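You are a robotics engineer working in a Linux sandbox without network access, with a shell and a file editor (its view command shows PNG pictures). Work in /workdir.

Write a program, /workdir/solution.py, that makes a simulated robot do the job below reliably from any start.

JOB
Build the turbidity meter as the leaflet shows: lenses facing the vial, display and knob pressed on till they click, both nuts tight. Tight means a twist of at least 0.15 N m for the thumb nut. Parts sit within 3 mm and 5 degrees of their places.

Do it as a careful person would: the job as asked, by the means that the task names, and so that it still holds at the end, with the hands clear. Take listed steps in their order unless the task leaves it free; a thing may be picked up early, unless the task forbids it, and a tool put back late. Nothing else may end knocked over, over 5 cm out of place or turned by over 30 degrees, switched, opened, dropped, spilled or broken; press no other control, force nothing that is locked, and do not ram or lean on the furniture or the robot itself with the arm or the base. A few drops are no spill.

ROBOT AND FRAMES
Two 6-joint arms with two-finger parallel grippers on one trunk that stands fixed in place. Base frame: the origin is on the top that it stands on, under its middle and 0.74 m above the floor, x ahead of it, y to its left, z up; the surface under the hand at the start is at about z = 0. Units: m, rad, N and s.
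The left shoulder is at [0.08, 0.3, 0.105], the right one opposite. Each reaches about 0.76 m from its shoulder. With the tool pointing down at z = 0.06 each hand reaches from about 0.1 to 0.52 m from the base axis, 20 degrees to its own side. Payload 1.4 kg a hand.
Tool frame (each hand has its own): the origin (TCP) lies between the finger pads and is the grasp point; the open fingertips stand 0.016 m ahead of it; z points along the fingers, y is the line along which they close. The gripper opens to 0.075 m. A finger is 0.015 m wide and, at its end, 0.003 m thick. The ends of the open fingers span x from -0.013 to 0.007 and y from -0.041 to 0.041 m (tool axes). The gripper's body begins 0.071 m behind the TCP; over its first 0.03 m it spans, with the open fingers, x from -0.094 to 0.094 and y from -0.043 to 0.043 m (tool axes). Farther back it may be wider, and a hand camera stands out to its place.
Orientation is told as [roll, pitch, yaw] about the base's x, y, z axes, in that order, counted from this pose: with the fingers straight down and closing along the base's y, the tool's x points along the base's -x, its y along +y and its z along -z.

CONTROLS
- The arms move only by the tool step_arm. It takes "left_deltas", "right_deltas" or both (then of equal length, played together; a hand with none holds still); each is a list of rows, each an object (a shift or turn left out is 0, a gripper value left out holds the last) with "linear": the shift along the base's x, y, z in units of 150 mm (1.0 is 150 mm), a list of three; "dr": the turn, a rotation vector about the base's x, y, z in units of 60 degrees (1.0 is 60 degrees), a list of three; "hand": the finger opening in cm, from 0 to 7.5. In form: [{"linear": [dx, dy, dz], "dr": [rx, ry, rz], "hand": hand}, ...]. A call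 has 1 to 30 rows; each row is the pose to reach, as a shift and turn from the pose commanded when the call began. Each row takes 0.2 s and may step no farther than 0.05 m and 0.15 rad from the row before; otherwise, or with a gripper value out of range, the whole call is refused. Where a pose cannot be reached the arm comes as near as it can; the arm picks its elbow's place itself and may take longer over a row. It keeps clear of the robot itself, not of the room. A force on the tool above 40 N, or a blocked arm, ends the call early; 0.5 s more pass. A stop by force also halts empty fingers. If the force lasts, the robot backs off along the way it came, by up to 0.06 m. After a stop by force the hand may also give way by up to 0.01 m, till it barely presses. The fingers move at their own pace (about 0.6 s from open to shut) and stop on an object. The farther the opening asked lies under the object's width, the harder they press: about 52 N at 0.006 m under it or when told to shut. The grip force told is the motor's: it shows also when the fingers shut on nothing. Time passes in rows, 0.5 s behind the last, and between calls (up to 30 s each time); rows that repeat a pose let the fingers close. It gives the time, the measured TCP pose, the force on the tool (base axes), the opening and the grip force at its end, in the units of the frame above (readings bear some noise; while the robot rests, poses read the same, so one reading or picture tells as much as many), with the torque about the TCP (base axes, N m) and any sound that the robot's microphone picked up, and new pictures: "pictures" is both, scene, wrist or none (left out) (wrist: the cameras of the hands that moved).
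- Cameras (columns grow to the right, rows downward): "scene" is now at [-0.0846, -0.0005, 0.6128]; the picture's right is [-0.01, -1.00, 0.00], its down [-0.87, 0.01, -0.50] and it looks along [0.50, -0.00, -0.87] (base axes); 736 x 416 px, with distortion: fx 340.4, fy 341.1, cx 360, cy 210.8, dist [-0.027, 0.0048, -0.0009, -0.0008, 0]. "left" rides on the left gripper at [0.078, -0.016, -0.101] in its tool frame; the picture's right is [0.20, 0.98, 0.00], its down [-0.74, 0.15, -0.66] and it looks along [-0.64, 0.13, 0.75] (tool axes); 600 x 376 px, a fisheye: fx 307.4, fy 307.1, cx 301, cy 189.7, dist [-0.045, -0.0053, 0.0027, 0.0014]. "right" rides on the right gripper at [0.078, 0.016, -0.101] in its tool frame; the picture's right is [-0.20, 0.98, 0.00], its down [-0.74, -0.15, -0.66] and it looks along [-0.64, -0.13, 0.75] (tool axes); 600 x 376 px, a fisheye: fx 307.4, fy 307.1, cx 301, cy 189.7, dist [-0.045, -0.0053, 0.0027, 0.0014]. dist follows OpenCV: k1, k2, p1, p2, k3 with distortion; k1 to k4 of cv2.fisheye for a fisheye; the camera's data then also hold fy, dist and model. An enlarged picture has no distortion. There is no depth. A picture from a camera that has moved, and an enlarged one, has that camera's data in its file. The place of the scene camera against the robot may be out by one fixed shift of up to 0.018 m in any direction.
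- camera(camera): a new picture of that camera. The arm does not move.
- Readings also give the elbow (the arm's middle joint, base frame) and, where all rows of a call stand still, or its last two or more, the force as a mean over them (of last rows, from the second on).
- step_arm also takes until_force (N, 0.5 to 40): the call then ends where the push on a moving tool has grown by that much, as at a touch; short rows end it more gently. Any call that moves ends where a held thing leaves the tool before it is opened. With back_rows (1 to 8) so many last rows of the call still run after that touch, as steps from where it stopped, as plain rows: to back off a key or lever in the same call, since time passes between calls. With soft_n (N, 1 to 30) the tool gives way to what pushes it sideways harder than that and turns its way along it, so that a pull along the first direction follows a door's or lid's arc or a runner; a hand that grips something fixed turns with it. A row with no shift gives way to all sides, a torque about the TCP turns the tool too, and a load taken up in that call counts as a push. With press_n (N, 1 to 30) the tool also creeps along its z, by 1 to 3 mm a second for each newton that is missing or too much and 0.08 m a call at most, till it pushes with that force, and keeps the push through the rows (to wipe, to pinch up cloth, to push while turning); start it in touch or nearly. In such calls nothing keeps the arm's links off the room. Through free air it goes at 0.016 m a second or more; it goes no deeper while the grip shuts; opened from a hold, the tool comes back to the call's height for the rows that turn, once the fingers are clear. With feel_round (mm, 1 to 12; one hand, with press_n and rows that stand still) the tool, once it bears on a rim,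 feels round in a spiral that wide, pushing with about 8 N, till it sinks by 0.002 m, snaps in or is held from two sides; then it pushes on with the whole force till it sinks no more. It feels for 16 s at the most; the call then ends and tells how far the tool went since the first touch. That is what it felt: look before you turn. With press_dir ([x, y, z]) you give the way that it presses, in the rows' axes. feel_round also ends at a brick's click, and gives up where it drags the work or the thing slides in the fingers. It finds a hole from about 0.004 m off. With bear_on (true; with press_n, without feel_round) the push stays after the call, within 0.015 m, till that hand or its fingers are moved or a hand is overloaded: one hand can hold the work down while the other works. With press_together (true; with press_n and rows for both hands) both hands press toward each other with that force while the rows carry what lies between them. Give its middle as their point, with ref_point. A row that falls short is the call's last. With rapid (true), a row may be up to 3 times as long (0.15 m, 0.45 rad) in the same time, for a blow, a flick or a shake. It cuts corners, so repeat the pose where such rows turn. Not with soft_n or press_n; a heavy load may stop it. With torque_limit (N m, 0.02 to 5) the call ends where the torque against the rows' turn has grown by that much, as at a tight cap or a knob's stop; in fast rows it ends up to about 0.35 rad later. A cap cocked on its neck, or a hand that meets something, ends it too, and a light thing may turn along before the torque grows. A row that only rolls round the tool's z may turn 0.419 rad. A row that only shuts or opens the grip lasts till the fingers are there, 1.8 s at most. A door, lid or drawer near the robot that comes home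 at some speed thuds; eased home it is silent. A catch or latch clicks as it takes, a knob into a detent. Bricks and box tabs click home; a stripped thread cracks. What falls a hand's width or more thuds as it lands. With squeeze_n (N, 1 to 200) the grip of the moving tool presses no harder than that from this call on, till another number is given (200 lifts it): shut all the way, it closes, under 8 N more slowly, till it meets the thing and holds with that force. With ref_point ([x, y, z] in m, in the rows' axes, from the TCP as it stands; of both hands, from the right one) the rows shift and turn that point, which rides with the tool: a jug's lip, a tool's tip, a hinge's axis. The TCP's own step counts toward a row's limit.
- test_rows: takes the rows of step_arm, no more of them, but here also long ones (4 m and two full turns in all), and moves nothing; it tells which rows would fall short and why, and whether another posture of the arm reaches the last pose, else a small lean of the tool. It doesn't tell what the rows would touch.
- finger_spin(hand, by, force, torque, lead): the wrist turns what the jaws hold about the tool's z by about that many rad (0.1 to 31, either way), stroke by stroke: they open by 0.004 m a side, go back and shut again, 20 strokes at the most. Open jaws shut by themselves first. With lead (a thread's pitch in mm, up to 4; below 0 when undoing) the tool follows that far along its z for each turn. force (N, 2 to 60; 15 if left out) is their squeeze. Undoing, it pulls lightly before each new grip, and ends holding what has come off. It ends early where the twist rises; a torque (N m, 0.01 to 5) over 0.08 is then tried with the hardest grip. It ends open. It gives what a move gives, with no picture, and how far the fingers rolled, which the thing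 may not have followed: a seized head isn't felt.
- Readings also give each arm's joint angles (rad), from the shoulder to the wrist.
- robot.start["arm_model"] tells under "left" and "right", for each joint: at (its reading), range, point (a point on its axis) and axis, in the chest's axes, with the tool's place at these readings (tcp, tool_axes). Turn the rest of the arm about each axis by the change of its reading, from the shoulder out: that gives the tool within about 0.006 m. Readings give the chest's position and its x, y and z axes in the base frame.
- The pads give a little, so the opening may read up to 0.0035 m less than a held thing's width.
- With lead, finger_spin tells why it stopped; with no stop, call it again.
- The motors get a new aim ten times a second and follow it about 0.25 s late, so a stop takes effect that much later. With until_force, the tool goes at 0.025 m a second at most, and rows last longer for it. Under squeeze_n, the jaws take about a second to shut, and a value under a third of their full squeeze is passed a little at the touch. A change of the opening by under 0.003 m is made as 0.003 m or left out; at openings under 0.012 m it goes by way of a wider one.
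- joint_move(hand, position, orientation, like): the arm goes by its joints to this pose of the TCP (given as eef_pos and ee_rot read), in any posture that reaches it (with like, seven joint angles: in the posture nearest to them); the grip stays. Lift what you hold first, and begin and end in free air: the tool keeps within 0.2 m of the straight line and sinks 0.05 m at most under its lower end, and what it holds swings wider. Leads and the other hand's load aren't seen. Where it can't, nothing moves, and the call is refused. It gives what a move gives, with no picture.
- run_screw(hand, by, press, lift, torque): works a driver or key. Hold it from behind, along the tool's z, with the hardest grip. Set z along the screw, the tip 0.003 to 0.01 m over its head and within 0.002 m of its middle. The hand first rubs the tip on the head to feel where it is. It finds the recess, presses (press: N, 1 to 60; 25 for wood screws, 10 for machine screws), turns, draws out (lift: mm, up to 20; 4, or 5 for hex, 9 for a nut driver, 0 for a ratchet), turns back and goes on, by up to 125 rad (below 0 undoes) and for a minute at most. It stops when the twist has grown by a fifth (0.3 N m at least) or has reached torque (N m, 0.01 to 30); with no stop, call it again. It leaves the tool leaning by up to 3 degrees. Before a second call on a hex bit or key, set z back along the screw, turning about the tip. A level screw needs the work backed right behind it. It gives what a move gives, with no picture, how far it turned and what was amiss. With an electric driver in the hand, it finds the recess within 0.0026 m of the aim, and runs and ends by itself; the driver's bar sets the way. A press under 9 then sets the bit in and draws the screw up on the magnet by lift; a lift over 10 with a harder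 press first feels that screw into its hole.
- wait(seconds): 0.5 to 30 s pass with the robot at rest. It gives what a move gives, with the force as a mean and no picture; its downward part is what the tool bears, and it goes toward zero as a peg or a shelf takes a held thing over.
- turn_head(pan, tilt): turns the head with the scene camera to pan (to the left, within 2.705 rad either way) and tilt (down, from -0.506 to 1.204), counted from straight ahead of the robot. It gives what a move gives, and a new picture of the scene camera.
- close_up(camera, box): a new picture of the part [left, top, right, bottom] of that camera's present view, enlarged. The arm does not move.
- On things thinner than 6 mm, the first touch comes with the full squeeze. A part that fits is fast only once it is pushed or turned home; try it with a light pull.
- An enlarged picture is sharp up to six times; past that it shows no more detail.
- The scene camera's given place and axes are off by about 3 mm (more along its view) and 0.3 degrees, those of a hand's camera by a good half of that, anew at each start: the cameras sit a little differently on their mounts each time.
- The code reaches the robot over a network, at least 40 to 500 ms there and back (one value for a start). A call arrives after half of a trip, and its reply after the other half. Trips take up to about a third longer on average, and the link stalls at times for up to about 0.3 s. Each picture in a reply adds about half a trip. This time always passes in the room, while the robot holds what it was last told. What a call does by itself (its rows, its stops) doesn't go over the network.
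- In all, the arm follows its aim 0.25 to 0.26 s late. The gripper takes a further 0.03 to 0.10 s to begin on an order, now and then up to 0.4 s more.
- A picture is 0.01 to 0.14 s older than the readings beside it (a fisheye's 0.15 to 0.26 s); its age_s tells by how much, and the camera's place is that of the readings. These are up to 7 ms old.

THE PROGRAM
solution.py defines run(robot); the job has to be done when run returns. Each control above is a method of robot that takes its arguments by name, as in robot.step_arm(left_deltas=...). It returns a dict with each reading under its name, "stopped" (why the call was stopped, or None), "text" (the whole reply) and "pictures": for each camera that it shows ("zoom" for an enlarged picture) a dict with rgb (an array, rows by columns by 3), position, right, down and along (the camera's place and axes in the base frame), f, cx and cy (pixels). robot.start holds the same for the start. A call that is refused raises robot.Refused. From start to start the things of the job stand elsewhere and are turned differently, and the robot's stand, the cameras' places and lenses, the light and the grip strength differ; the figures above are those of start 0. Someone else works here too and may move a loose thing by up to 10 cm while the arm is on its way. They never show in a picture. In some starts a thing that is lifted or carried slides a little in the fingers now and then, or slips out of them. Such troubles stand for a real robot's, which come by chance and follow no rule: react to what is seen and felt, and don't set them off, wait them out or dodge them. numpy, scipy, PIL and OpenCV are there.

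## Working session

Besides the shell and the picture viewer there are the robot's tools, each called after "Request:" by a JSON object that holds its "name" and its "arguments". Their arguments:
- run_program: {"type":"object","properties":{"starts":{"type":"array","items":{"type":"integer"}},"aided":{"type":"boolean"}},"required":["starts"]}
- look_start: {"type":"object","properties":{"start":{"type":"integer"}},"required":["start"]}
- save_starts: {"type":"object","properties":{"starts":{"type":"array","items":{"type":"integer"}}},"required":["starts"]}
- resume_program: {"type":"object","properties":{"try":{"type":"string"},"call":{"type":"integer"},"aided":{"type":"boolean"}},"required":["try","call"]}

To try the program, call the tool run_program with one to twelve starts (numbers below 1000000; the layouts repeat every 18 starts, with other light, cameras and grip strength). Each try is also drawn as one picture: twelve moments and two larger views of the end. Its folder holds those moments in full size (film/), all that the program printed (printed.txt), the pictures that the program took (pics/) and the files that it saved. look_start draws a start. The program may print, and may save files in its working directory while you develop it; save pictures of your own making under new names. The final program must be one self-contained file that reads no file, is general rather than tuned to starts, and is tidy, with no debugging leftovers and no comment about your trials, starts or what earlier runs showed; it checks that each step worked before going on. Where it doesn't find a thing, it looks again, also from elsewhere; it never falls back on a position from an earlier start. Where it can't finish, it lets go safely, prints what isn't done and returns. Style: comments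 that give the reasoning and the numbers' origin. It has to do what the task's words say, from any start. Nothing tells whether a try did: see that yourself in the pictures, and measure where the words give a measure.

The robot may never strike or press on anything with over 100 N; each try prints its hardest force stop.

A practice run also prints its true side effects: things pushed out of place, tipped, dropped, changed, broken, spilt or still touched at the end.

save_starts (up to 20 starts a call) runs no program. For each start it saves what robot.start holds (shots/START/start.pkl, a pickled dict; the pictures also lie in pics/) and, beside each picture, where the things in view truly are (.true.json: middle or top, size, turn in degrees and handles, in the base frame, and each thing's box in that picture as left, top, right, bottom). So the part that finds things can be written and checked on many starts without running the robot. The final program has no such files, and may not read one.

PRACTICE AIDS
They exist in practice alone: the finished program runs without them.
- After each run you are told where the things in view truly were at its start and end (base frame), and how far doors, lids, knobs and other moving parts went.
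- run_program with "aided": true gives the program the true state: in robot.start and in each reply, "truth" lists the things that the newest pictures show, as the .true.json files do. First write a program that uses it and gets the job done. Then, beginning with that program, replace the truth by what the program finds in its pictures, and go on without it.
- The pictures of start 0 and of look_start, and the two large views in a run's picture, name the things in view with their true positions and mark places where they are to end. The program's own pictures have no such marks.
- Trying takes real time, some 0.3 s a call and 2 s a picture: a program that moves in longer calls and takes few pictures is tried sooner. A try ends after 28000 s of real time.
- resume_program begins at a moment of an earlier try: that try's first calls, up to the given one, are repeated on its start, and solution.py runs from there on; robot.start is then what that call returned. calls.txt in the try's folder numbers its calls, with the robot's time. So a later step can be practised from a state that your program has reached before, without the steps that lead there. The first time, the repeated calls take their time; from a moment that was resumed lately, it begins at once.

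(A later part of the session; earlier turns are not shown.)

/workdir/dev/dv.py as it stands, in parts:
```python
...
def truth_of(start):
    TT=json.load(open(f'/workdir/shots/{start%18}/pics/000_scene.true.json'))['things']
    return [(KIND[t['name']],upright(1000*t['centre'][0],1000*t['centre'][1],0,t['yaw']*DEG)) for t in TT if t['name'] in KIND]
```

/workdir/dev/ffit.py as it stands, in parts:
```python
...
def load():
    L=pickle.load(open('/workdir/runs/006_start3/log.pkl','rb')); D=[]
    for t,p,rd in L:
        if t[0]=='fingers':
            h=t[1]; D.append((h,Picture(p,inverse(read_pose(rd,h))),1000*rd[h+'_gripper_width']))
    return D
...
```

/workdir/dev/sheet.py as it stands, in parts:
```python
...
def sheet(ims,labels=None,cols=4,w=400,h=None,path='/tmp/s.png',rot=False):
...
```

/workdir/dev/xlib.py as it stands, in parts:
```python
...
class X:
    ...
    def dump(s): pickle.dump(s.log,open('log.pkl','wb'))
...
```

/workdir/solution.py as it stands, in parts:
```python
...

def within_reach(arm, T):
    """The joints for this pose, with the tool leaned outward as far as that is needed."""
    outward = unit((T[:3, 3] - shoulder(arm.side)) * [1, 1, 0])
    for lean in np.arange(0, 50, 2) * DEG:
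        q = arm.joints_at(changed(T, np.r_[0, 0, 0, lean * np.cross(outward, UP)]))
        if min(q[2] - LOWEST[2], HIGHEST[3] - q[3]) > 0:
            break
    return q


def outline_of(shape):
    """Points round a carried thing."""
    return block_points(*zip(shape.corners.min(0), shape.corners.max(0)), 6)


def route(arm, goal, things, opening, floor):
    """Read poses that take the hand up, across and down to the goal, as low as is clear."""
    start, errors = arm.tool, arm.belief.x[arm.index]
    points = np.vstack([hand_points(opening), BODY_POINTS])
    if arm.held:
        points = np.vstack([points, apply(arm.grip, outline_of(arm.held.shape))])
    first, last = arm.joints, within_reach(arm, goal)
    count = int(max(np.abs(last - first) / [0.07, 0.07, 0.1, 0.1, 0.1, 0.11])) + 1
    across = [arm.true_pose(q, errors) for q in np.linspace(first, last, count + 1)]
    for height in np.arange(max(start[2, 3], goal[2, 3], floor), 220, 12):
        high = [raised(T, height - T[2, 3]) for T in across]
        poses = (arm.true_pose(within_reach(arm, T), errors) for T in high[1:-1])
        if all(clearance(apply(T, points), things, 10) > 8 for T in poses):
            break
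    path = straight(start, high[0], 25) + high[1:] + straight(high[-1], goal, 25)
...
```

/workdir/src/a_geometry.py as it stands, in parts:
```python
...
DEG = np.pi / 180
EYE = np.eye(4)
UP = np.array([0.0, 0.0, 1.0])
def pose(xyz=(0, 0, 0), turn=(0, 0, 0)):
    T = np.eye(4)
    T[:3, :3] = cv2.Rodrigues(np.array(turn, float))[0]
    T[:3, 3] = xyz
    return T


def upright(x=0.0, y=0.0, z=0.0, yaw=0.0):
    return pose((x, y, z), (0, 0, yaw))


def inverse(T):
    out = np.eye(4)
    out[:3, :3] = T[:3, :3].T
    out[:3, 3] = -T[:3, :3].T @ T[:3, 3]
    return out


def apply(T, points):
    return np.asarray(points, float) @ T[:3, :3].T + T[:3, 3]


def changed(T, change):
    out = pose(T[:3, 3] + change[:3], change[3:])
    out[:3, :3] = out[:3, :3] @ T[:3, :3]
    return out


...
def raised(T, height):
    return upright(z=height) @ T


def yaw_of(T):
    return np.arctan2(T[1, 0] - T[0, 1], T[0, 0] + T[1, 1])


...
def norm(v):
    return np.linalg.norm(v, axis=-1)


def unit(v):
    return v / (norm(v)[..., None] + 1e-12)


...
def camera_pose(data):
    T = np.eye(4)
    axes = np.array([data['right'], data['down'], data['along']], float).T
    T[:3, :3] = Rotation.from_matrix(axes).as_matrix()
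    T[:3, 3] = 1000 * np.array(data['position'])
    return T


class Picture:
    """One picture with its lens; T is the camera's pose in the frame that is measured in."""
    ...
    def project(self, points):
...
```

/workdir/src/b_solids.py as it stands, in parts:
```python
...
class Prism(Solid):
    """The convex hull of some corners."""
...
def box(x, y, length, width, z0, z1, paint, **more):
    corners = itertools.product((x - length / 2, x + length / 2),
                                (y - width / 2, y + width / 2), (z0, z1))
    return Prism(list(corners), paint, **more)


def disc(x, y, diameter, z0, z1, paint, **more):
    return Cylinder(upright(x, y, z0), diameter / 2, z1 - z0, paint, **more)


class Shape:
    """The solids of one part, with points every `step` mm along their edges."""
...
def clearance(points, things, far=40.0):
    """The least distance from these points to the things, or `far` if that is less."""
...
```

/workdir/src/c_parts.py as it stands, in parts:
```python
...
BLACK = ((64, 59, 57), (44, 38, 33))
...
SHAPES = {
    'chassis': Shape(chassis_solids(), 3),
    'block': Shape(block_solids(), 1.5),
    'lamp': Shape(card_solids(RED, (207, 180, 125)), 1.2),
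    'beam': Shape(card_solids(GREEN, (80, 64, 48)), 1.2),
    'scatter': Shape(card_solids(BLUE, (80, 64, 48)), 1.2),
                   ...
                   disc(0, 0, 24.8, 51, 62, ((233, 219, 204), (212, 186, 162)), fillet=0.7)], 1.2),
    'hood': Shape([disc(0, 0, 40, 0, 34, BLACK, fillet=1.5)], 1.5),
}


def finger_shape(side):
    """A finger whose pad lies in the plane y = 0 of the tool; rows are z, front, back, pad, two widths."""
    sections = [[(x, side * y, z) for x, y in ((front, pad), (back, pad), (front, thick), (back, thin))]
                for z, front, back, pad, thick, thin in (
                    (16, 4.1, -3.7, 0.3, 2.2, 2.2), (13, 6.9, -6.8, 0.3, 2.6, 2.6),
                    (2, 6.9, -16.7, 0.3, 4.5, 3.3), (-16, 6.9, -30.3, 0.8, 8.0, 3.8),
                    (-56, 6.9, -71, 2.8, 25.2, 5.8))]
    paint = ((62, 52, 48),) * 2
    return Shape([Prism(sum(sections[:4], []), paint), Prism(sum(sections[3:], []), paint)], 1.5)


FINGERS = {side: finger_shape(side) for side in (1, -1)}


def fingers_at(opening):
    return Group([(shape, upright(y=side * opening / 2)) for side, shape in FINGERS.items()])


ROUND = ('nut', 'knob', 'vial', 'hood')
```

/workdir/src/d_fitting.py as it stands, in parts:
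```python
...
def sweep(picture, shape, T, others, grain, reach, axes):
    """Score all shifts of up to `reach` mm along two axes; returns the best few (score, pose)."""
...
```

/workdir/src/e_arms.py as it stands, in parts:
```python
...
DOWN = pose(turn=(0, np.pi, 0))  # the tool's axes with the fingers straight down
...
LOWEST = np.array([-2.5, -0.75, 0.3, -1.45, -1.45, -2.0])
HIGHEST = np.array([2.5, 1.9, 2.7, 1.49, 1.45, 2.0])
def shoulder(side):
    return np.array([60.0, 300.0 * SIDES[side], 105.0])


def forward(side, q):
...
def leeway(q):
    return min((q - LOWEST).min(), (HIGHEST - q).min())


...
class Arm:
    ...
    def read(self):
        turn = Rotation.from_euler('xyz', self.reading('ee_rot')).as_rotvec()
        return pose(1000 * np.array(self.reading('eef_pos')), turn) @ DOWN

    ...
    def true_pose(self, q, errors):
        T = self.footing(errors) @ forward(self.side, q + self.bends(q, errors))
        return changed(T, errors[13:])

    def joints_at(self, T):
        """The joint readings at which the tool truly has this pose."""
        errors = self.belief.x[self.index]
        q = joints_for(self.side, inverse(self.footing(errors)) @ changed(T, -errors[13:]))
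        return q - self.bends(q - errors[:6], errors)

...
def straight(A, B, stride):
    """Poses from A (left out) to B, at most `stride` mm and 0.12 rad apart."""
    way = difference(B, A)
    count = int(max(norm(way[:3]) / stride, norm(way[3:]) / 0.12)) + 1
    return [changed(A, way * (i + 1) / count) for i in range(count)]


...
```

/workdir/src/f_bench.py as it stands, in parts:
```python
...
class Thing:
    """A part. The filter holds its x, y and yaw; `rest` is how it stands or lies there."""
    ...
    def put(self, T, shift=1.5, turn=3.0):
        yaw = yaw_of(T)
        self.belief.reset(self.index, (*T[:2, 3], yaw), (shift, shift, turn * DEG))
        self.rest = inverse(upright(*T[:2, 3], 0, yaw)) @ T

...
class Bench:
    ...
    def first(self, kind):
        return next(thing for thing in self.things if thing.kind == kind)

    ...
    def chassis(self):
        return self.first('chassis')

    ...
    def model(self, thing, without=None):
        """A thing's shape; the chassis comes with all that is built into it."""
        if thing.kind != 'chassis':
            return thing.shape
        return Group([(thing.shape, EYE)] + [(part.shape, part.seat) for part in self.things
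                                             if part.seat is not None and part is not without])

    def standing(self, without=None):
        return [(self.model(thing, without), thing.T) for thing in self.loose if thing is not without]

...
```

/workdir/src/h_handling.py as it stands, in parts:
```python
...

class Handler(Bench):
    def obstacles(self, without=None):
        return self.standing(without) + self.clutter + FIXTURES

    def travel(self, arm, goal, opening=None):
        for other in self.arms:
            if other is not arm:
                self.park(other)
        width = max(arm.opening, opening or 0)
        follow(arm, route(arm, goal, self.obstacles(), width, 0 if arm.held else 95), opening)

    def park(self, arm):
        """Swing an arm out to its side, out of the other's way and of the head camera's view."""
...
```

```bash
cd /workdir && for d in runs/010*; do echo $d; grep -E "=====|OVER|SEATED|TRUTH" $d/log.txt | cut -c1-150 | head -60; done | head -130
```

```text
runs/010_start10
===== block right
  OVER before [-2.08  0.23  6.7  -0.04 -0.05 -0.17]
  OVER touch [-1.49  1.23  4.14  0.12 -0.11 -0.17] entry 4.5
  OVER felt [-0.21  0.55 -0.36  1.51 -1.34 -0.05]
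  OVER pressed [-0.11  0.54 -0.36  1.51 -1.34 -0.05]
   SEATED block [-0.51 -0.    0.75  0.12  0.48 -0.11]
===== lamp left
  OVER before [ 0.27 -1.79 18.5   0.13  0.31  0.03]
  OVER touch [ 0.07 -3.46 16.49 -0.27  0.19 -0.08] entry 16
  OVER felt [-1.37 -5.41 14.4  -4.2   2.21  0.15]
  OVER down [-2.74 -5.06 13.12 -2.12  1.05  0.1 ]
  OVER pressed [-2.55 -5.03 13.45 -2.06  0.95  0.09]
   SEATED lamp [-2.26 -1.51  2.03 -0.77 -3.45  0.76]
===== beam left
  OVER before [-1.91 -0.38 17.64 -0.1  -0.09 -0.12]
  OVER touch [-2.09 -0.13 15.75 -0.26 -0.22 -0.06] entry 16
  OVER felt [-0.66  0.31  0.85 -1.03 -0.61 -0.06]
  OVER pressed [-0.8   0.41 -0.2  -1.59 -0.7  -0.04]
   SEATED beam [-0.66  0.34  0.2   0.08  0.98  0.36]
===== scatter left
  OVER before [-1.05 -2.55 18.53 -0.07  0.24  0.22]
  OVER touch [-1.09 -1.26 15.18 -0.05  0.22 -0.07] entry 16
  OVER felt [-1.82  0.09  0.62 -0.04  0.31 -0.3 ]
  OVER pressed [-1.87 -0.53 -0.12 -0.31  0.23 -0.29]
   SEATED scatter [-0.98 -0.2   1.4  -0.26  0.13 -0.38]
===== battery left
  OVER before [ 1.1   2.7  10.1   0.08 -0.01 -0.06]
  OVER touch [ 1.4   2.53  5.26 -0.03 -0.13 -0.01] entry 7.2
  OVER down [ 1.59 -0.13  0.11 -0.7  -0.48  0.2 ]
  OVER pressed [ 2.15  0.12 -1.51 -1.04 -0.59  0.22]
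   SEATED battery [ 0.74  0.5  -0.94 -0.28 -0.66 -0.37]
===== board right
   TRUTH chassis [0.169, -0.074, 0.032] in chassis [ 0.  0. 32.] foot 0.0 yaw 0.0 tilt 0
   TRUTH block [0.121, -0.076, 0.022] in chassis [-48.    0.5  22. ] foot 12.5 yaw 0.0 tilt 0
   TRUTH lamp [0.1, -0.079, 0.039] in chassis [-69.2  -1.4  39. ] foot 22.5 yaw 90.0 tilt 53
   TRUTH beam [0.142, -0.082, 0.032] in chassis [-27.4  -6.6  32. ] foot 15.5 yaw -89.0 tilt 0
   TRUTH scatter [0.12, -0.061, 0.032] in chassis [-48.3  15.5  32. ] foot 15.5 yaw -1.0 tilt 0
   TRUTH board [0.369, -0.242, 0.025] in chassis [ 190.9 -178.2   25. ] foot 0.5 yaw -33.0 tilt 0
   TRUTH battery [0.237, -0.07, 0.023] in chassis [68.1  0.4 23. ] foot 12.0 yaw -180.0 tilt 0
   TRUTH cover [0.358, -0.02, 0.023] in chassis [191.6  44.   23. ] foot 0.0 yaw -102.0 tilt 0
   TRUTH vial [0.412, 0.137, 0.031] in chassis [253.7 198.   31. ] foot 0.0 yaw 48.0 tilt 0
   TRUTH hood [0.267, 0.102, 0.017] in chassis [107.1 170.6  17. ] foot 0.0 yaw 112.0 tilt 0
   TRUTH display [0.274, -0.289, 0.007] in chassis [  93.6 -220.2    7. ] foot 0.0 yaw 151.0 tilt 0
   TRUTH nut [0.211, -0.287, 0.009] in chassis [  30.8 -214.9    9. ] foot 0.0 yaw 165.0 tilt 0
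   TRUTH nut [0.204, -0.368, 0.009] in chassis [  19.6 -295.4    9. ] foot 0.0 yaw 49.0 tilt 0
   TRUTH knob [0.127, -0.257, 0.009] in chassis [ -51.5 -180.6    9. ] foot 0.5 yaw 69.0 tilt 0
runs/010_start8
===== block left
  OVER before [ 3.21  0.31  7.03  0.07 -0.13  0.07]
  OVER touch [1.6  1.36 4.83 0.28 0.38 0.17] entry 4.5
  OVER felt [ 1.66  3.06  0.7  -0.18  0.55 -0.11]
  OVER pressed [ 1.75  2.99  0.62 -0.12  0.43 -0.11]
   SEATED block [ 1.81  0.24  1.79  0.81 -4.6  -0.1 ]
===== lamp left
  OVER before [-2.22 -0.46 19.35 -0.06 -0.01  0.02]
  OVER touch [-2.5   0.42 15.26  0.04  0.06  0.02] entry 16
  OVER felt [ 2.78 -0.87  0.66  0.41 -0.76  0.15]
  OVER pressed [ 2.12 -0.31 -0.78  0.79 -0.28  0.14]
   SEATED lamp [ 1.6  -0.15 -0.22  0.02 -4.57  0.5 ]
===== beam left
  OVER before [-0.97 -0.53 21.01 -0.51 -0.15 -0.03]
  OVER touch [-1.38 -0.61 20.48 -0.46 -0.13 -0.03] entry 16
  OVER felt [-3.43  4.48 15.49  0.96  3.13 -0.3 ]
  OVER down [-3.99  3.4  14.25  1.15  2.46 -0.4 ]
  OVER pressed [-3.92  3.15 14.58  0.86  2.19 -0.35]
   SEATED beam [-2.55 -1.54 -1.67  0.44  3.91 -5.9 ]
===== scatter left
  OVER before [-3.12 -0.22 20.22  0.34  0.16 -0.16]
  OVER touch [-1.77  0.38 16.8   0.51  0.45 -0.21] entry 16
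  OVER felt [-3.48  0.4  15.19  0.93  3.18 -0.52]
  OVER down [-4.02 -0.21 14.34  0.34  2.07  0.05]
  OVER pressed [-4.13 -0.25 14.52  0.35  2.07  0.05]
   SEATED scatter [-0.15 -0.82  0.6  -0.61  0.63  0.31]
===== battery left
  OVER before [-0.58 -2.51  8.95 -0.05 -0.16 -0.16]
  OVER touch [-2.   -0.79  5.5   0.25 -0.04 -0.04] entry 7.2
  OVER felt [-1.55  0.06 -1.11  1.03 -1.43  0.86]
  OVER pressed [-1.41  0.16 -1.13  1.15 -1.38  0.46]
   SEATED battery [-0.33 -0.   -0.77  0.11  0.7  -0.41]
===== board right
  OVER before [-1.59  0.12  7.27  0.08 -0.14  0.03]
  OVER touch [-2.49 -1.54  5.79 -0.37 -0.13  0.03] entry 4.5
  OVER felt [-1.2  -2.39  4.04 -4.57 -3.37 -0.31]
  OVER down [-0.6  -2.35  3.57 -1.08 -0.49 -0.12]
  OVER pressed [-0.52 -2.31  3.78 -1.07 -0.49 -0.12]
   SEATED board [ 0.67  0.06  2.36  0.45  0.23 -0.59]
===== display right
   TRUTH chassis [0.201, -0.05, 0.032] in chassis [ 0. -0. 32.] foot 0.0 yaw 0.0 tilt 0
   TRUTH block [0.247, -0.065, 0.022] in chassis [-48.4   0.1  22. ] foot 12.5 yaw 0.0 tilt 0
   TRUTH lamp [0.269, -0.066, 0.032] in chassis [-69.6  -5.8  32. ] foot 15.5 yaw 90.0 tilt 0
   TRUTH beam [0.23, -0.048, 0.039] in chassis [-27.  -10.9  39. ] foot 22.5 yaw -90.0 tilt 54
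   TRUTH scatter [0.242, -0.079, 0.032] in chassis [-48.   14.9  32. ] foot 15.5 yaw 0.0 tilt 0
   TRUTH board [0.184, -0.044, 0.037] in chassis [18.  -0.5 37. ] foot 12.5 yaw 0.0 tilt 0
   TRUTH battery [0.136, -0.028, 0.023] in chassis [68.6 -0.8 23. ] foot 12.0 yaw -180.0 tilt 0
   TRUTH cover [0.388, 0.006, 0.023] in chassis [-160.5 -111.    23. ] foot 0.0 yaw 98.0 tilt 0
   TRUTH vial [0.292, 0.301, 0.031] in chassis [  21.9 -361.9   31. ] foot 0.0 yaw -173.0 tilt 0
   TRUTH hood [0.259, 0.378, 0.017] in chassis [  77.1 -425.    17. ] foot 0.0 yaw -25.0 tilt 0
   TRUTH display [0.135, 0.036, 0.007] in chassis [ 89.3 -61.4   7. ] foot 0.0 yaw -166.0 tilt 0
   TRUTH nut [0.283, 0.061, 0.009] in chassis [ -43.7 -130.9    9. ] foot 0.0 yaw -23.0 tilt 0
   TRUTH nut [0.433, -0.147, 0.009] in chassis [-250.6   20.6    9. ] foot 0.0 yaw -31.0 tilt 0
   TRUTH knob [0.303, -0.171, 0.009] in chassis [-134.4   83.6    9. ] foot 0.5 yaw -157.0 tilt 0
```

```bash
cd /workdir && python3 - <<'E'
import json,glob
for s in range(18):
    T=json.load(open(f'shots/{s}/pics/000_scene.true.json'))['things']
    for t in T:
        if 'leaflet' in t['name'] and s<18: print(s,t['name'],t['centre'],t['size'],t['yaw'],t.get('tilt'))
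T=json.load(open(f'shots/0/pics/000_scene.true.json'))['things']
for t in T: print(t['name'],t['centre'],t['size'],t['yaw'])
E
ls runs/003_start0/pics | grep png | tr '\n' ' '; cat dev/sheet.py
```

```text
10 meter leaflet [0.572, -0.084, 0.133] [0.42, 0.193, 0.265] -91.0 0
11 meter leaflet [0.619, -0.15, 0.133] [0.42, 0.193, 0.265] -90.0 0
12 meter leaflet [0.568, 0.032, 0.133] [0.42, 0.193, 0.265] -91.0 0
14 meter leaflet [0.598, -0.134, 0.133] [0.42, 0.193, 0.265] -86.0 0
15 meter leaflet [0.623, -0.213, 0.133] [0.42, 0.193, 0.265] -89.0 0
meter chassis [0.188, 0.105, 0.032] [0.204, 0.06, 0.064] -23.0
optics block [0.297, 0.332, 0.01] [0.058, 0.046, 0.019] 41.0
lamp card [0.328, 0.13, 0.017] [0.02, 0.008, 0.033] -111.0
beam sensor card [0.388, 0.253, 0.017] [0.02, 0.008, 0.033] -73.0
scatter sensor card [0.229, 0.201, 0.017] [0.02, 0.008, 0.033] -61.0
main board [0.312, -0.271, 0.025] [0.06, 0.044, 0.049] -172.0
battery pack [0.255, -0.147, 0.011] [0.024, 0.042, 0.022] 31.0
meter cover [0.449, 0.11, 0.023] [0.204, 0.06, 0.046] 83.0
measuring vial [0.183, 0.32, 0.031] [0.025, 0.025, 0.062] -134.0
light hood [0.458, 0.287, 0.017] [0.04, 0.04, 0.034] 70.0
display module [0.368, -0.024, 0.007] [0.034, 0.03, 0.014] 88.0
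thumb nut [0.314, -0.015, 0.009] [0.024, 0.024, 0.018] 43.0
thumb nut [0.395, -0.331, 0.009] [0.024, 0.024, 0.018] -11.0
reading knob [0.356, -0.199, 0.009] [0.019, 0.019, 0.017] -177.0
knurled rotor nut [0.37, -0.455, 0.007] [0.024, 0.024, 0.014] 90.0
rotor plate [0.28, -0.47, 0.004] [0.048, 0.048, 0.008] -95.0
000_left.png 000_right.png 000_scene.png 001_scene.png 002_zoom.png 003_zoom.png 004_zoom.png 005_zoom.png 006_zoom.png 007_zoom.png 008_zoom.png 009_scene.png 010_zoom.png 011_zoom.png 012_zoom.png 013_zoom.png 014_zoom.png 015_zoom.png import numpy as np, cv2
def sheet(ims,labels=None,cols=4,w=400,h=None,path='/tmp/s.png',rot=False):
    h=h or int(w*ims[0].shape[0]/ims[0].shape[1])
    rows=(len(ims)+cols-1)//cols
    out=np.zeros((rows*h,cols*w,3),np.uint8)
    for i,im in enumerate(ims):
        if rot: im=im[::-1,::-1]
        s=min(w/im.shape[1],h/im.shape[0]); a=cv2.resize(np.ascontiguousarray(im),None,fx=s,fy=s,interpolation=cv2.INTER_AREA if s<1 else cv2.INTER_CUBIC)[:h,:w]
        a=np.ascontiguousarray(a)
        if labels: cv2.putText(a,str(labels[i]),(3,14),0,0.45,(255,255,0),1,cv2.LINE_AA)
        out[i//cols*h:i//cols*h+a.shape[0],i%cols*w:i%cols*w+a.shape[1]]=a
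    cv2.imwrite(path,out[...,::-1])
```

```bash
cd /workdir && python3 - <<'E'
import sys; sys.path.insert(0,'dev')
from sheet import sheet
import cv2
ims=[cv2.imread(f'shots/{s}/pics/000_scene.png')[...,::-1] for s in (2,4,6,12,13,16)]
sheet(ims,[str(s) for s in (2,4,6,12,13,16)],cols=2,w=736,h=416)
E
```

```text
(no output)
```

View /tmp/s.png

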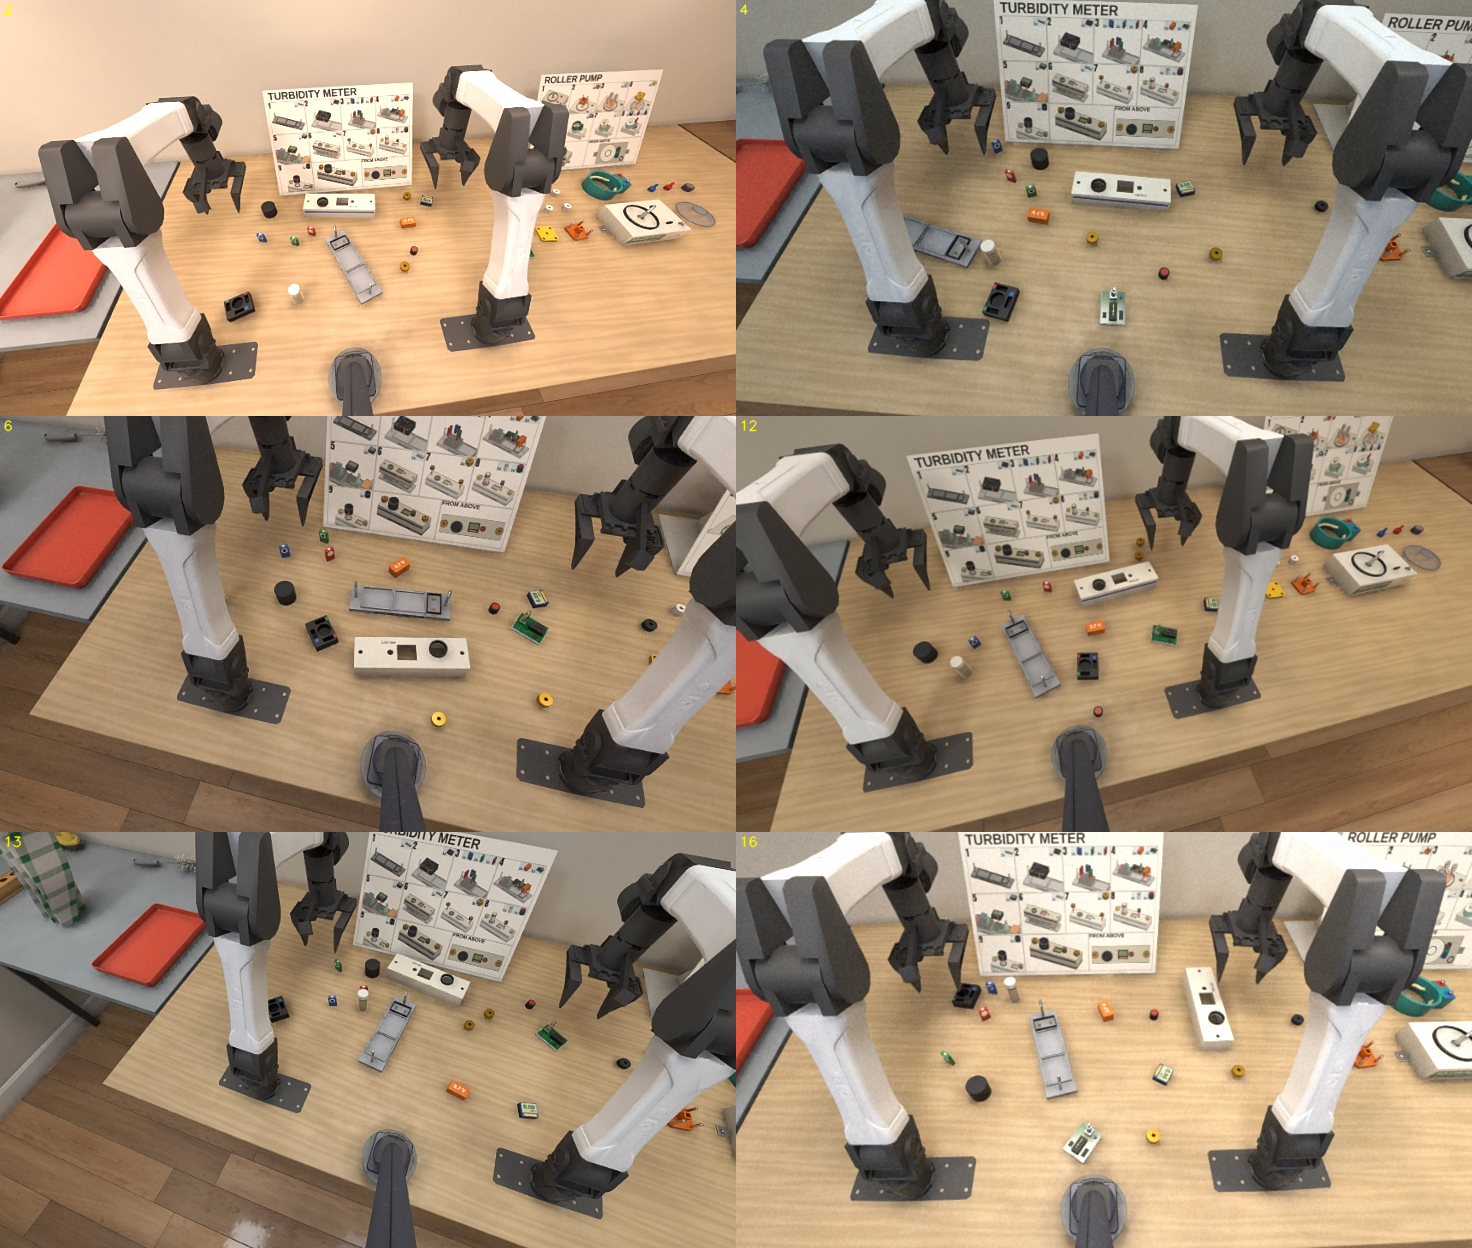

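```bash
cd /workdir && cat > dev/leaf.py <<'E'
from dv import *
from scipy.optimize import least_squares
st=pickle.load(open('/workdir/shots/12/start.pkl','rb')); d=st['pictures']['scene']; pic=Picture(d,camera_pose(d))
print({k:v for k,v in d.items() if k!='rgb'})
im=cv2.resize(pic.rgb[0:200,150:400],None,fx=4,fy=4,interpolation=cv2.INTER_CUBIC)
cv2.imwrite('/tmp/s.png',im[...,::-1])
c=np.array([[171,39],[362,18],[373,146],[214,170]])
def corners(p):
    x,y,yaw,lean,L=p
    return apply(upright(x,y,0,yaw),[(L*np.sin(lean),210,L*np.cos(lean)),(L*np.sin(lean),-210,L*np.cos(lean)),(0,-210,0),(0,210,0)])
r=least_squares(lambda p:(pic.project(corners(p))-c).ravel(),[470,30,0,0.4,297]); print(r.x,r.x[3]/DEG,r.fun, corners(r.x))
E
cd dev && python3 leaf.py
```

```text
{'position': array([-0.09, -0.02,  0.61]), 'right': array([-0.23, -0.97,  0.  ]), 'down': array([-0.84,  0.19, -0.51]), 'along': array([ 0.5 , -0.12, -0.86]), 'f': 294.4, 'cx': 360.0, 'cy': 210.8, 'fy': 295.0, 'dist': array([-0.03,  0.  , -0.  , -0.  ,  0.  ]), 'model': 'radial', 'age_s': 0.045}
[471.01  31.26  -0.04   0.51 304.46] 29.50632767222034 [-0.33 -0.18 -0.65  0.36 -1.69  0.99  2.8  -0.26] [[ 628.69  235.52  264.97]
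 [ 613.02 -184.18  264.97]
 [ 463.18 -178.59    0.  ]
 [ 478.85  241.12    0.  ]]
```

View /tmp/s.png

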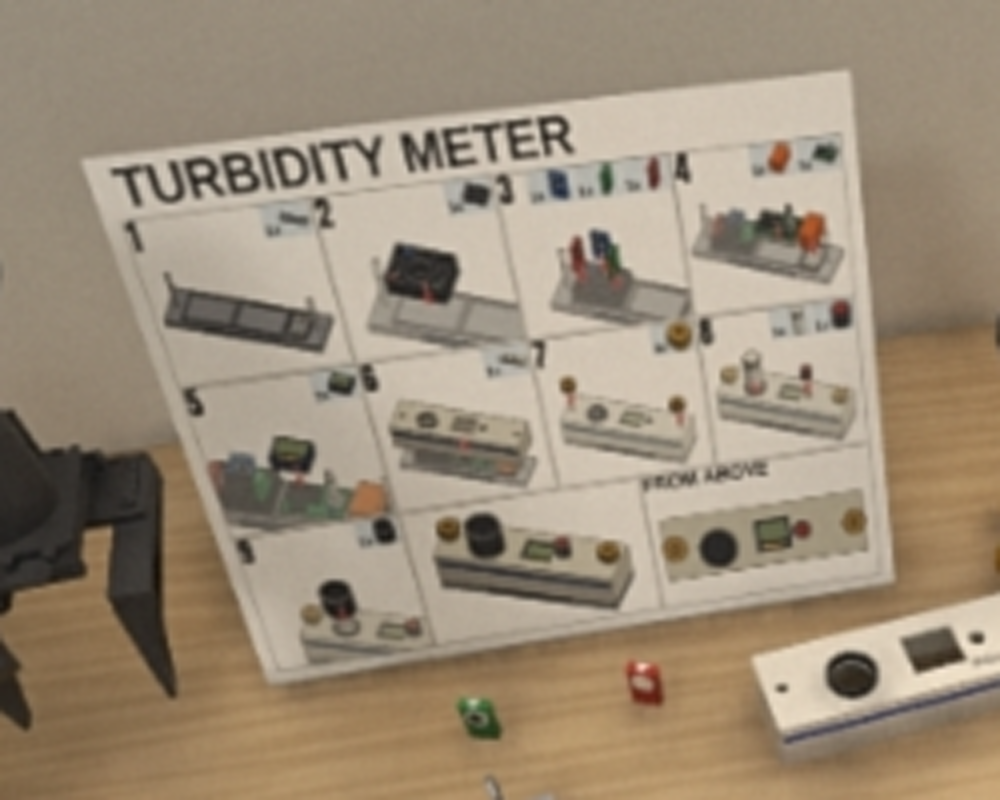

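```bash
cd /workdir && python3 - <<'E'
import re
p='src/c_parts.py'; s=open(p).read()
s=s.replace("""    'hood': Shape([disc(0, 0, 40, 0, 34, BLACK, fillet=1.5)], 1.5),
}
""","""    'hood': Shape([disc(0, 0, 40, 0, 34, BLACK, fillet=1.5)], 1.5),
}
# An A3 sheet on a stand, leaning back along its x; the origin is the middle of its foot.
LEAFLET = Shape([Prism([(x, y, z) for x, z in ((0, 0), (140, 265), (193, 0)) for y in (-210, 210)],
                       ((225, 210, 195),) * 2)], 6)

# Per part: what carries it, its place there, and how far over that place it first meets it.
SEATS = {
    'block': ('chassis', [upright(-48, 0, 12)], 4.5),
    'lamp': ('block', [upright(-21.07, -6, 3, np.pi / 2)], 16),
    'beam': ('block', [upright(21.07, -6, 3, -np.pi / 2)], 16),
    'scatter': ('block', [upright(0, 15.03, 3)], 16),
    'battery': ('chassis', [upright(68, 0, 12), upright(68, 0, 12, np.pi)], 7.2),
    'board': ('chassis', [upright(18, 0, 12)], 4.5),
    'display': ('board', [upright(-10, 0, 20)], 7),
    'cover': ('chassis', [upright(0, 0, 12)], 52),
    'nut': ('chassis', [upright(-91, 0, 51), upright(91, 0, 51)], 13),
    'vial': ('cover', [upright(-48, -6, 3)], 43),
    'knob': ('board', [upright(19.5, 0, 40)], 9),
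    'hood': ('cover', [upright(-48, -6, 39)], 26),
}
STEPS = ('block', 'lamp', 'beam', 'scatter', 'battery', 'board', 'display', 'cover', 'nut', 'nut',
         'vial', 'knob', 'hood')
""")
open(p,'w').write(s)
E
cat > src/g_planning.py <<'E'


# ----------------------------------------------------------------------------
# Choosing grasps and ways.
# ----------------------------------------------------------------------------

# Per part, the best first: the yaw of the tool, the width between the pads, and where the
# fingertips go: x, and height over the foot. They stay 2.5 mm or more over the table and over the
# rim of the part's seat. The board has only 2.5 mm of edge over its rim, so its header is best.
CARD_PINCHES = [(90, 20, 0, 19), (0, 8.1, 0, 19)]
PINCHES = {
    'chassis': [(0, 60, x, 2.5) for x in (0, -35, 35)],
    'block': [(0, 46, 0, 7.5), (90, 58, 0, 7.5)],
    'lamp': CARD_PINCHES, 'beam': CARD_PINCHES, 'scatter': CARD_PINCHES,
    'battery': [(0, 42, 0, 10), (90, 24, 0, 10)],
    'board': [(0, 14, -7, 12), (90, 60, 0, 2.5)],
    'display': [(0, 30, 0, 3), (90, 34, 0, 3)],
    'cover': [(0, 60, x, 14) for x in (-3, -35, 35)],
    'nut': [(0, 23.5, 0, 6)], 'vial': [(0, 24.8, 0, 47)], 'knob': [(0, 18.5, 0, 4)], 'hood': [(0, 40, 0, 12)],
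}
TIP = pose((0, 0, 16))  # the fingertips in the tool's frame


class Grasp:
    """T is the tool's pose in the part's frame."""

    def __init__(self, T, width, cost):
        self.T, self.width, self.cost = T, width, cost
        self.opening = min(75.0, width + 12)


def grasps_of(kind, pitches):
    """Pitching the tool about the line between its pads lets it reach farther out."""
    turns = range(0, 360, 20) if kind in ROUND else (0, 180)
    return [Grasp(upright(x, 0, z + 4 * abs(np.sin(pitch * DEG)), (yaw + turn) * DEG)
                  @ pose(turn=(0, pitch * DEG, 0)) @ DOWN @ inverse(TIP), width, min(rank, 1) + abs(pitch) / 12)
            for rank, (yaw, width, x, z) in enumerate(PINCHES[kind]) for turn in turns for pitch in pitches]


def block_points(x, y, z, step):
    """Points on the faces of a box with these (low, high) ranges."""
    ticks = [np.linspace(low, high, int((high - low) / step) + 2) for low, high in (x, y, z)]
    grid = np.stack(np.meshgrid(*ticks), -1).reshape(-1, 3)
    return grid[np.any((grid == grid.min(0)) | (grid == grid.max(0)), 1)]


def outline_of(shape, margin=0, step=6):
    """Points on a box round a shape."""
    return block_points(*zip(shape.corners.min(0) - margin, shape.corners.max(0) + margin), step)


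def finger_points():
    """Points on a finger's pad and back, closer together than a stud is thick."""
    points = []
    for z in np.arange(16, -57, -4.0):
        front, back, thick = min(6.9, 20.1 - z), -4 - 0.92 * (16 - z), np.interp(-z, (-16, 16, 56), (2.5, 8, 25))
        for x in np.linspace(front, back, int((front - back) / 5) + 2):
            points += [(x, 0, z), (x, np.interp(x, (back, front), (min(thick, 5), thick)), z)]
    return np.array(points)


FINGER_POINTS = finger_points()
BODY_POINTS = np.vstack([block_points((-100, 22), (-62, 62), (-100, -57), 14),  # the fingers' slides
                         block_points((22, 96), (-43, 43), (-125, -71), 14),  # the camera
                         block_points((-94, 6), (-45, 45), (-250, -100), 30)])  # the wrist


def hand_points(opening):
    return np.vstack([(FINGER_POINTS + [0, opening / 2, 0]) * [1, side, 1] for side in (1, -1)])


# The robot's own post and the arms' feet with their plates, as the head camera shows them.
FIXTURES = [(Shape([disc(0, 0, 110, 0, 30, BLACK), disc(-15, 0, 90, 0, 600, BLACK),
                    *(disc(60, y, 110, 0, 160, BLACK) for y in (-300, 300))], 50), EYE)]
PLATES = [(Shape([box(60, y, 76, 204, 0, 2, BLACK) for y in (-300, 300)], 50), EYE)]


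def room(T, opening, things):
    """The clearance of a hand at this pose; the body counts 8 mm larger than it is."""
    tips, body = apply(T, hand_points(opening)), apply(T, BODY_POINTS)
    return min(clearance(tips, things, 8), tips[:, 2].min() + 2, clearance(body, things, 16) - 8,
               body[:, 2].min() - 8)


def lift_for(T, grasp, kind):
    """How far over a grasp the open fingers clear the part, which stands at T."""
    top = {'chassis': 17, 'cover': 39, 'board': 25}.get(kind, apply(T, SHAPES[kind].corners)[:, 2].max())
    return top + 4 - apply(T @ grasp.T, hand_points(0))[:, 2].min()


def strain(arm, T, lift):
    """A cost that grows as joints near their ends at this tool pose or over it; inf beyond them."""
    slack = min(leeway(arm.joints_at(raised(T, height))) for height in (0, lift))
    return 10 * max(0, 0.15 - slack) if slack > 0 else np.inf


def crowding(T, opening, things):
    gap = room(T, opening, things)
    return 0.6 * max(0, 5 - gap) if gap > 1 else np.inf


class Move:
    """One arm takes a part by one grasp and brings it to `seat` in the chassis, or else to `spot`."""

    def __init__(self, cost, arm, thing, grasp, seat=None, spot=None):
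        self.cost, self.arm, self.thing, self.grasp, self.seat, self.spot = cost, arm, thing, grasp, seat, spot


def cheapest(moves):
    return min(moves, key=lambda move: move.cost, default=None)


class Planner(Bench):
    def obstacles(self, without=None):
        return self.standing(without) + self.clutter + FIXTURES

    def seats_for(self, kind):
        """The free places for this kind of part, in the chassis' frame."""
        carrier, places, _ = SEATS[kind]
        base = EYE if carrier == 'chassis' else self.first(carrier).seat
        taken = [thing.seat[:3, 3] for thing in self.things if thing.kind == kind and thing.seat is not None]
        return [base @ T for T in places if all(norm((base @ T)[:3, 3] - at) > 10 for at in taken)]

    def takes(self, thing, T, ways):
        """Those of the (arm, grasp) pairs that serve for a part standing at T, as moves."""
        things = self.obstacles(thing) + [(self.model(thing), T)]
        moves = []
        for arm, grasp in ways:
            cost = strain(arm, T @ grasp.T, lift_for(T, grasp, thing.kind))
            if cost < np.inf:
                cost += grasp.cost + crowding(T @ grasp.T, grasp.opening, things)
            if cost < np.inf:
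                moves.append(Move(cost, arm, thing, grasp))
        return moves

    def seating(self, arm, thing, grasp):
        """The best move into a seat with this grasp, or None. A round part goes in at any yaw."""
        things, moves = self.obstacles(thing), []
        turns = np.arange(0, 360, 20) * DEG if thing.kind in ROUND else [0]
        for seat in self.seats_for(thing.kind):
            for turn in turns:
                T = self.chassis.T @ seat @ upright(yaw=turn) @ grasp.T
                cost = strain(arm, T, SEATS[thing.kind][2] + 6) + 0.2 * abs(arm.joints_at(T)[5])
                if cost < np.inf:
                    cost += 2 * grasp.cost + crowding(T, grasp.width + 6, things)
                if cost < np.inf:
                    moves.append(Move(cost, arm, thing, grasp, seat=seat @ upright(yaw=turn)))
        return cheapest(moves)

    def spots(self, thing):
        """Free places on the table to stand a part on, the nearest to the chassis first."""
        things = self.obstacles(thing) + PLATES
        points = outline_of(thing.shape, step=12)
        places = [upright(x, y, 0, yaw * DEG) for x in range(140, 400, 30) for y in range(-270, 271, 30)
                  for yaw in ((0,) if thing.kind in ROUND else range(0, 360, 30))]
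        places.sort(key=lambda T: norm(T[:2, 3] - (self.chassis.T[:2, 3] + thing.T[:2, 3] + [440, 0]) / 4))
        return (T for T in places if clearance(apply(T, points), things, 25) > 20)

    def plan(self, thing):
        """The next move toward the part's seat: straight in, or by way of the table to grip anew."""
        picks = self.takes(thing, thing.T, itertools.product(self.arms, grasps_of(thing.kind, PICK_PITCHES)))
        ends = [self.seating(arm, thing, grasp) for arm in self.arms
                for grasp in grasps_of(thing.kind, (0,) if thing.kind == 'nut' else SEAT_PITCHES)[:len(SEAT_PITCHES) if thing.kind in ROUND else None]]
        return picks, ends


PICK_PITCHES = (0, -10, 10, -20, 20, -28, 28)
SEAT_PITCHES = (0, -10, 10, -18, 18)
E
cat > dev/offline.py <<'E'
from dv import *
class Fake:
    def __init__(s,start): s.start=pickle.load(open(f'/workdir/shots/{start%18}/start.pkl','rb'))
FOOT={0:(497,105),}
def leaflet_of(start):
    """foot of the leaflet from the picture: crude search"""
    st=pickle.load(open(f'/workdir/shots/{start%18}/start.pkl','rb')); d=st['pictures']['scene']; pic=Picture(d,camera_pose(d))
    best=[]
    for yaw in range(-8,9,2):
        for y0 in (-150,0,150):
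            best+=sweep(pic,LEAFLET,upright(500,y0,0,yaw*DEG),[],3,90,(np.array([1.,0,0]),np.array([0,1.,0])))
    best.sort(key=lambda b:-b[0]); return best[0]
def bench(start,cls):
    b=cls(Fake(start))
    for arm in b.arms: b.belief.x[arm.index]=0
    for k,T in truth_of(start): b.things.append(Thing(b.belief,k,T))
    return b
if __name__=='__main__':
    L={}
    for s in range(18):
        sc,T=leaflet_of(s); L[s]=T; print(s,round(sc,2),T[:2,3],round(yaw_of(T)/DEG),len(truth_of(s)))
    pickle.dump(L,open('/workdir/dev/leaflets.pkl','wb'))
E
cd dev && python3 offline.py
```

```text
0 0.9 [527.42  58.27] 0 14
1 0.67 [561.18   3.82] 0 14
2 0.66 [539.32 -43.69] -2 14
3 0.82 [547.82  20.49] 2 14
4 0.69 [520.21  47.16] 0 14
5 0.94 [526.78  63.61] 0 14
6 0.87 [496.62  23.68] 2 14
7 0.7 [522.77 114.22] -2 14
8 0.69 [520.28  54.08] 0 14
9 0.69 [530.84  79.5 ] 2 14
10 0.68 [491.54 -71.88] -2 14
11 0.87 [ 519.61 -146.73] 0 14
12 0.73 [472.21  27.79] 0 14
13 0.64 [524.3  48.6] 0 14
14 0.79 [ 511.73 -142.18] 4 13
15 0.79 [ 523.86 -204.54] 0 14
16 0.68 [533.15  43.1 ] 0 14
17 0.66 [529.23 -36.54] 0 14
```

```bash
cd /workdir && python3 - <<'E'
p='src/g_planning.py'; s=open(p).read()
i=s.index("    def plan(self, thing):")
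s=s[:i]+'''    def plan(self, thing):
        """The next move toward the part's seat: straight in, or by way of the table to grip anew."""
        ways = list(itertools.product(self.arms, grasps_of(thing.kind)))
        picks = sorted(self.takes(thing, thing.T, ways), key=lambda move: move.cost)
        best = Move(np.inf, None, thing, None)
        for pick in picks:
            end = pick.cost < best.cost and self.seating(pick.arm, thing, pick.grasp)
            if end and pick.cost + end.cost < best.cost:
                best = Move(pick.cost + end.cost, pick.arm, thing, pick.grasp, seat=end.seat)
        if picks and best.cost > DETOUR:
            ends = {way: end.cost for way in ways if way[1].pitch <= 20
                    for end in [self.seating(way[0], thing, way[1])] if end}
            ends = {way: cost for way, cost in ends.items() if cost < min(ends.values()) + 1.5}
            starts = {(pick.arm, pick.grasp): pick.cost for pick in picks if pick.cost < picks[0].cost + 2}
            floor = DETOUR + picks[0].cost + min(ends.values(), default=np.inf)
            for count, spot in enumerate(self.spots(thing)):
                # Each further place that is tried lowers the demands.
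                if best.cost <= floor + 0.5 + count / 100:
                    break
                first = cheapest(self.takes(thing, spot, starts), starts)
                second = first and cheapest(self.takes(thing, spot, ends), ends)
                if second and DETOUR + first.cost + second.cost - first.grasp.cost < best.cost:
                    best = Move(DETOUR + first.cost + second.cost - first.grasp.cost, first.arm, thing,
                                first.grasp, spot=spot)
        return best if best.arm else None
'''
s=s.replace('''    def __init__(self, T, width, cost):
        self.T, self.width, self.cost = T, width, cost
''','''    def __init__(self, T, width, rank, pitch):
        self.T, self.width, self.pitch = T, width, abs(pitch)
        self.cost = min(rank, 1) + self.pitch / 12
''')
s=s.replace("def grasps_of(kind, pitches):","def grasps_of(kind):").replace("width, min(rank, 1) + abs(pitch) / 12)","width, rank, pitch)")
s=s.replace("for turn in turns for pitch in pitches]","for turn in turns\n            for pitch in (0, -10, 10, -20, 20, -28, 28)]")
s=s.replace('''def cheapest(moves):
    return min(moves, key=lambda move: move.cost, default=None)
''','''DETOUR = 4.0  # what setting a part down and taking it again costs, against a cramped or tilted grasp


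def cheapest(moves, more=None):
    """The cheapest move; `more` adds a cost per (arm, grasp)."""
    for move in moves if more else ():
        move.cost += more[move.arm, move.grasp]
    return min(moves, key=lambda move: move.cost, default=None)
''')
s=s.replace('''        things, moves = self.obstacles(thing), []
        turns =''','''        if grasp.pitch > (0 if thing.kind == 'nut' else 20):
            return None
        things, moves = self.obstacles(thing), []
        turns =''')
s=s.replace('''for way in ways if way[1].pitch <= 20
                    for end in''','''for way in ways for end in''')
s=s.replace("for yaw in ((0,) if thing.kind in ROUND else range(0, 360, 30))]","for yaw in range(0, 360, 30)]")
s+='''

def within_reach(arm, T):
    """The joints for this pose, with the tool leaned outward as far as that is needed."""
    outward = unit((T[:3, 3] - shoulder(arm.side)) * [1, 1, 0])
    for lean in np.arange(0, 50, 2) * DEG:
        q = arm.joints_at(changed(T, np.r_[0, 0, 0, lean * np.cross(outward, UP)]))
        if min(q[2] - LOWEST[2], HIGHEST[3] - q[3]) > 0:
            break
    return q


def route(arm, goal, things, opening, floor):
    """Read poses that take the hand up, across and down to the goal, as low as is clear."""
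    start, errors = arm.tool, arm.belief.x[arm.index]
    points = np.vstack([hand_points(opening), BODY_POINTS])
    if arm.held:
        points = np.vstack([points, apply(arm.grip, outline_of(arm.held.shape))])
    first, last = arm.joints, within_reach(arm, goal)
    count = int(max(np.abs(last - first) / [0.07, 0.07, 0.1, 0.1, 0.1, 0.11])) + 1
    across = [arm.true_pose(q, errors) for q in np.linspace(first, last, count + 1)]
    for height in np.arange(max(start[2, 3], goal[2, 3], floor), 220, 12):
        high = [raised(T, height - T[2, 3]) for T in across]
        poses = (arm.true_pose(within_reach(arm, T), errors) for T in high[1:-1])
        if all(clearance(apply(T, points), things, 10) > 8 for T in poses):
            break
    path = straight(start, high[0], 25) + high[1:] + straight(high[-1], goal, 25)
    return [forward(arm.side, within_reach(arm, T)) for T in path]
'''
open(p,'w').write(s)
p='src/h_handling.py'; s=open(p).read()
s=s.replace("class Handler(Bench):\n    def obstacles(self, without=None):\n        return self.standing(without) + self.clutter + FIXTURES\n\n","class Handler(Planner):\n")
open(p,'w').write(s)
E
cat > dev/plantest.py <<'E'
from offline import *
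L=pickle.load(open('/workdir/dev/leaflets.pkl','rb'))
for s in map(int,sys.argv[1:]):
    b=bench(s,Planner); b.clutter=[(LEAFLET,L[s])]; out=[]; t0=time.process_time()
    for k in STEPS:
        for n in range(4):
            c=[t for t in b.loose if t.kind==k]
            if not c: out.append(k+':unseen'); break
            m=cheapest([m for m in map(b.plan,c) if m])
            if m is None:
                t=c[0]; ways=list(itertools.product(b.arms,grasps_of(k)))
                out.append(f"{k}:NONE(pick {len(b.takes(t,t.T,ways))})"); t.seat=b.seats_for(k)[0]; break
            d=f"{k}:{m.arm.side[0]}{m.grasp.pitch or ''}/{m.cost:.0f}"
            if m.seat is not None:
                m.thing.seat=m.seat
                if m.cost>2.5: out.append(d)
                break
            out.append(d+'>'); m.thing.put(m.spot)
    print(s,b.chassis.T[:2,3],round(yaw_of(b.chassis.T)/DEG),f'{time.process_time()-t0:.0f}s',' '.join(out),flush=True)
E
cd dev && (python3 plantest.py 0 1 2 3 4 5 6 7 8 > /tmp/a.txt & python3 plantest.py 9 10 11 12 13 14 15 16 17 > /tmp/b.txt; wait; cat /tmp/a.txt /tmp/b.txt)
```

```text
0 [188. 105.] -23 4s lamp:l/4 scatter:l10/4 vial:l10/3
1 [169.  59.] -173 6s battery:r20/7 nut:NONE(pick 83)
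2 [252. -18.] 22 5s block:NONE(pick 0) scatter:l/5 cover:l10/4
3 [179.  36.] 85 5s lamp:l10/4 beam:l/4
4 [243. 356.] -105 8s block:l28/9> beam:l10/5 scatter:l28/8> board:l10/4 display:r/5> nut:r/4>
5 [192.  17.] -169 6s block:l/7> scatter:l20/7> battery:r10/4
6 [316.  40.] -84 11s lamp:l/4 beam:l/4 board:r/7> display:r/4> cover:r/4> nut:r20/6>
7 [299. 175.] -89 9s lamp:l/3 battery:l20/7 board:r/7> display:l/5>
8 [201. -50.] 162 6s lamp:l20/6 beam:l/4 cover:r10/3
9 [157.  82.] -175 7s battery:r/11> battery:l20/7 nut:NONE(pick 35)
10 [169. -74.] 3 4s block:l20/6 lamp:l10/4 scatter:l/6> knob:NONE(pick 0)
11 [193. -39.] -155 7s block:l10/4 board:r10/10> display:r10/5>
12 [238.  70.] 17 12s lamp:r/3 beam:l10/4 scatter:l/5 display:r/4> nut:r/5> knob:r28/6>
13 [275.  79.] -8 6s block:l/5> lamp:l/5> scatter:l/5
14 [204.  44.] -165 5s scatter:l10/5 battery:unseen
15 [ 139. -144.] -6 5s scatter:l/5 hood:l10/3
16 [304.  79.] 14 10s scatter:l/6 battery:l10/4 board:r28/11> display:r10/3 cover:r10/3 nut:r/4> knob:r10/4
17 [301. -15.] -83 5s block:r/5> lamp:l/4 scatter:l/5 cover:r/5>
```

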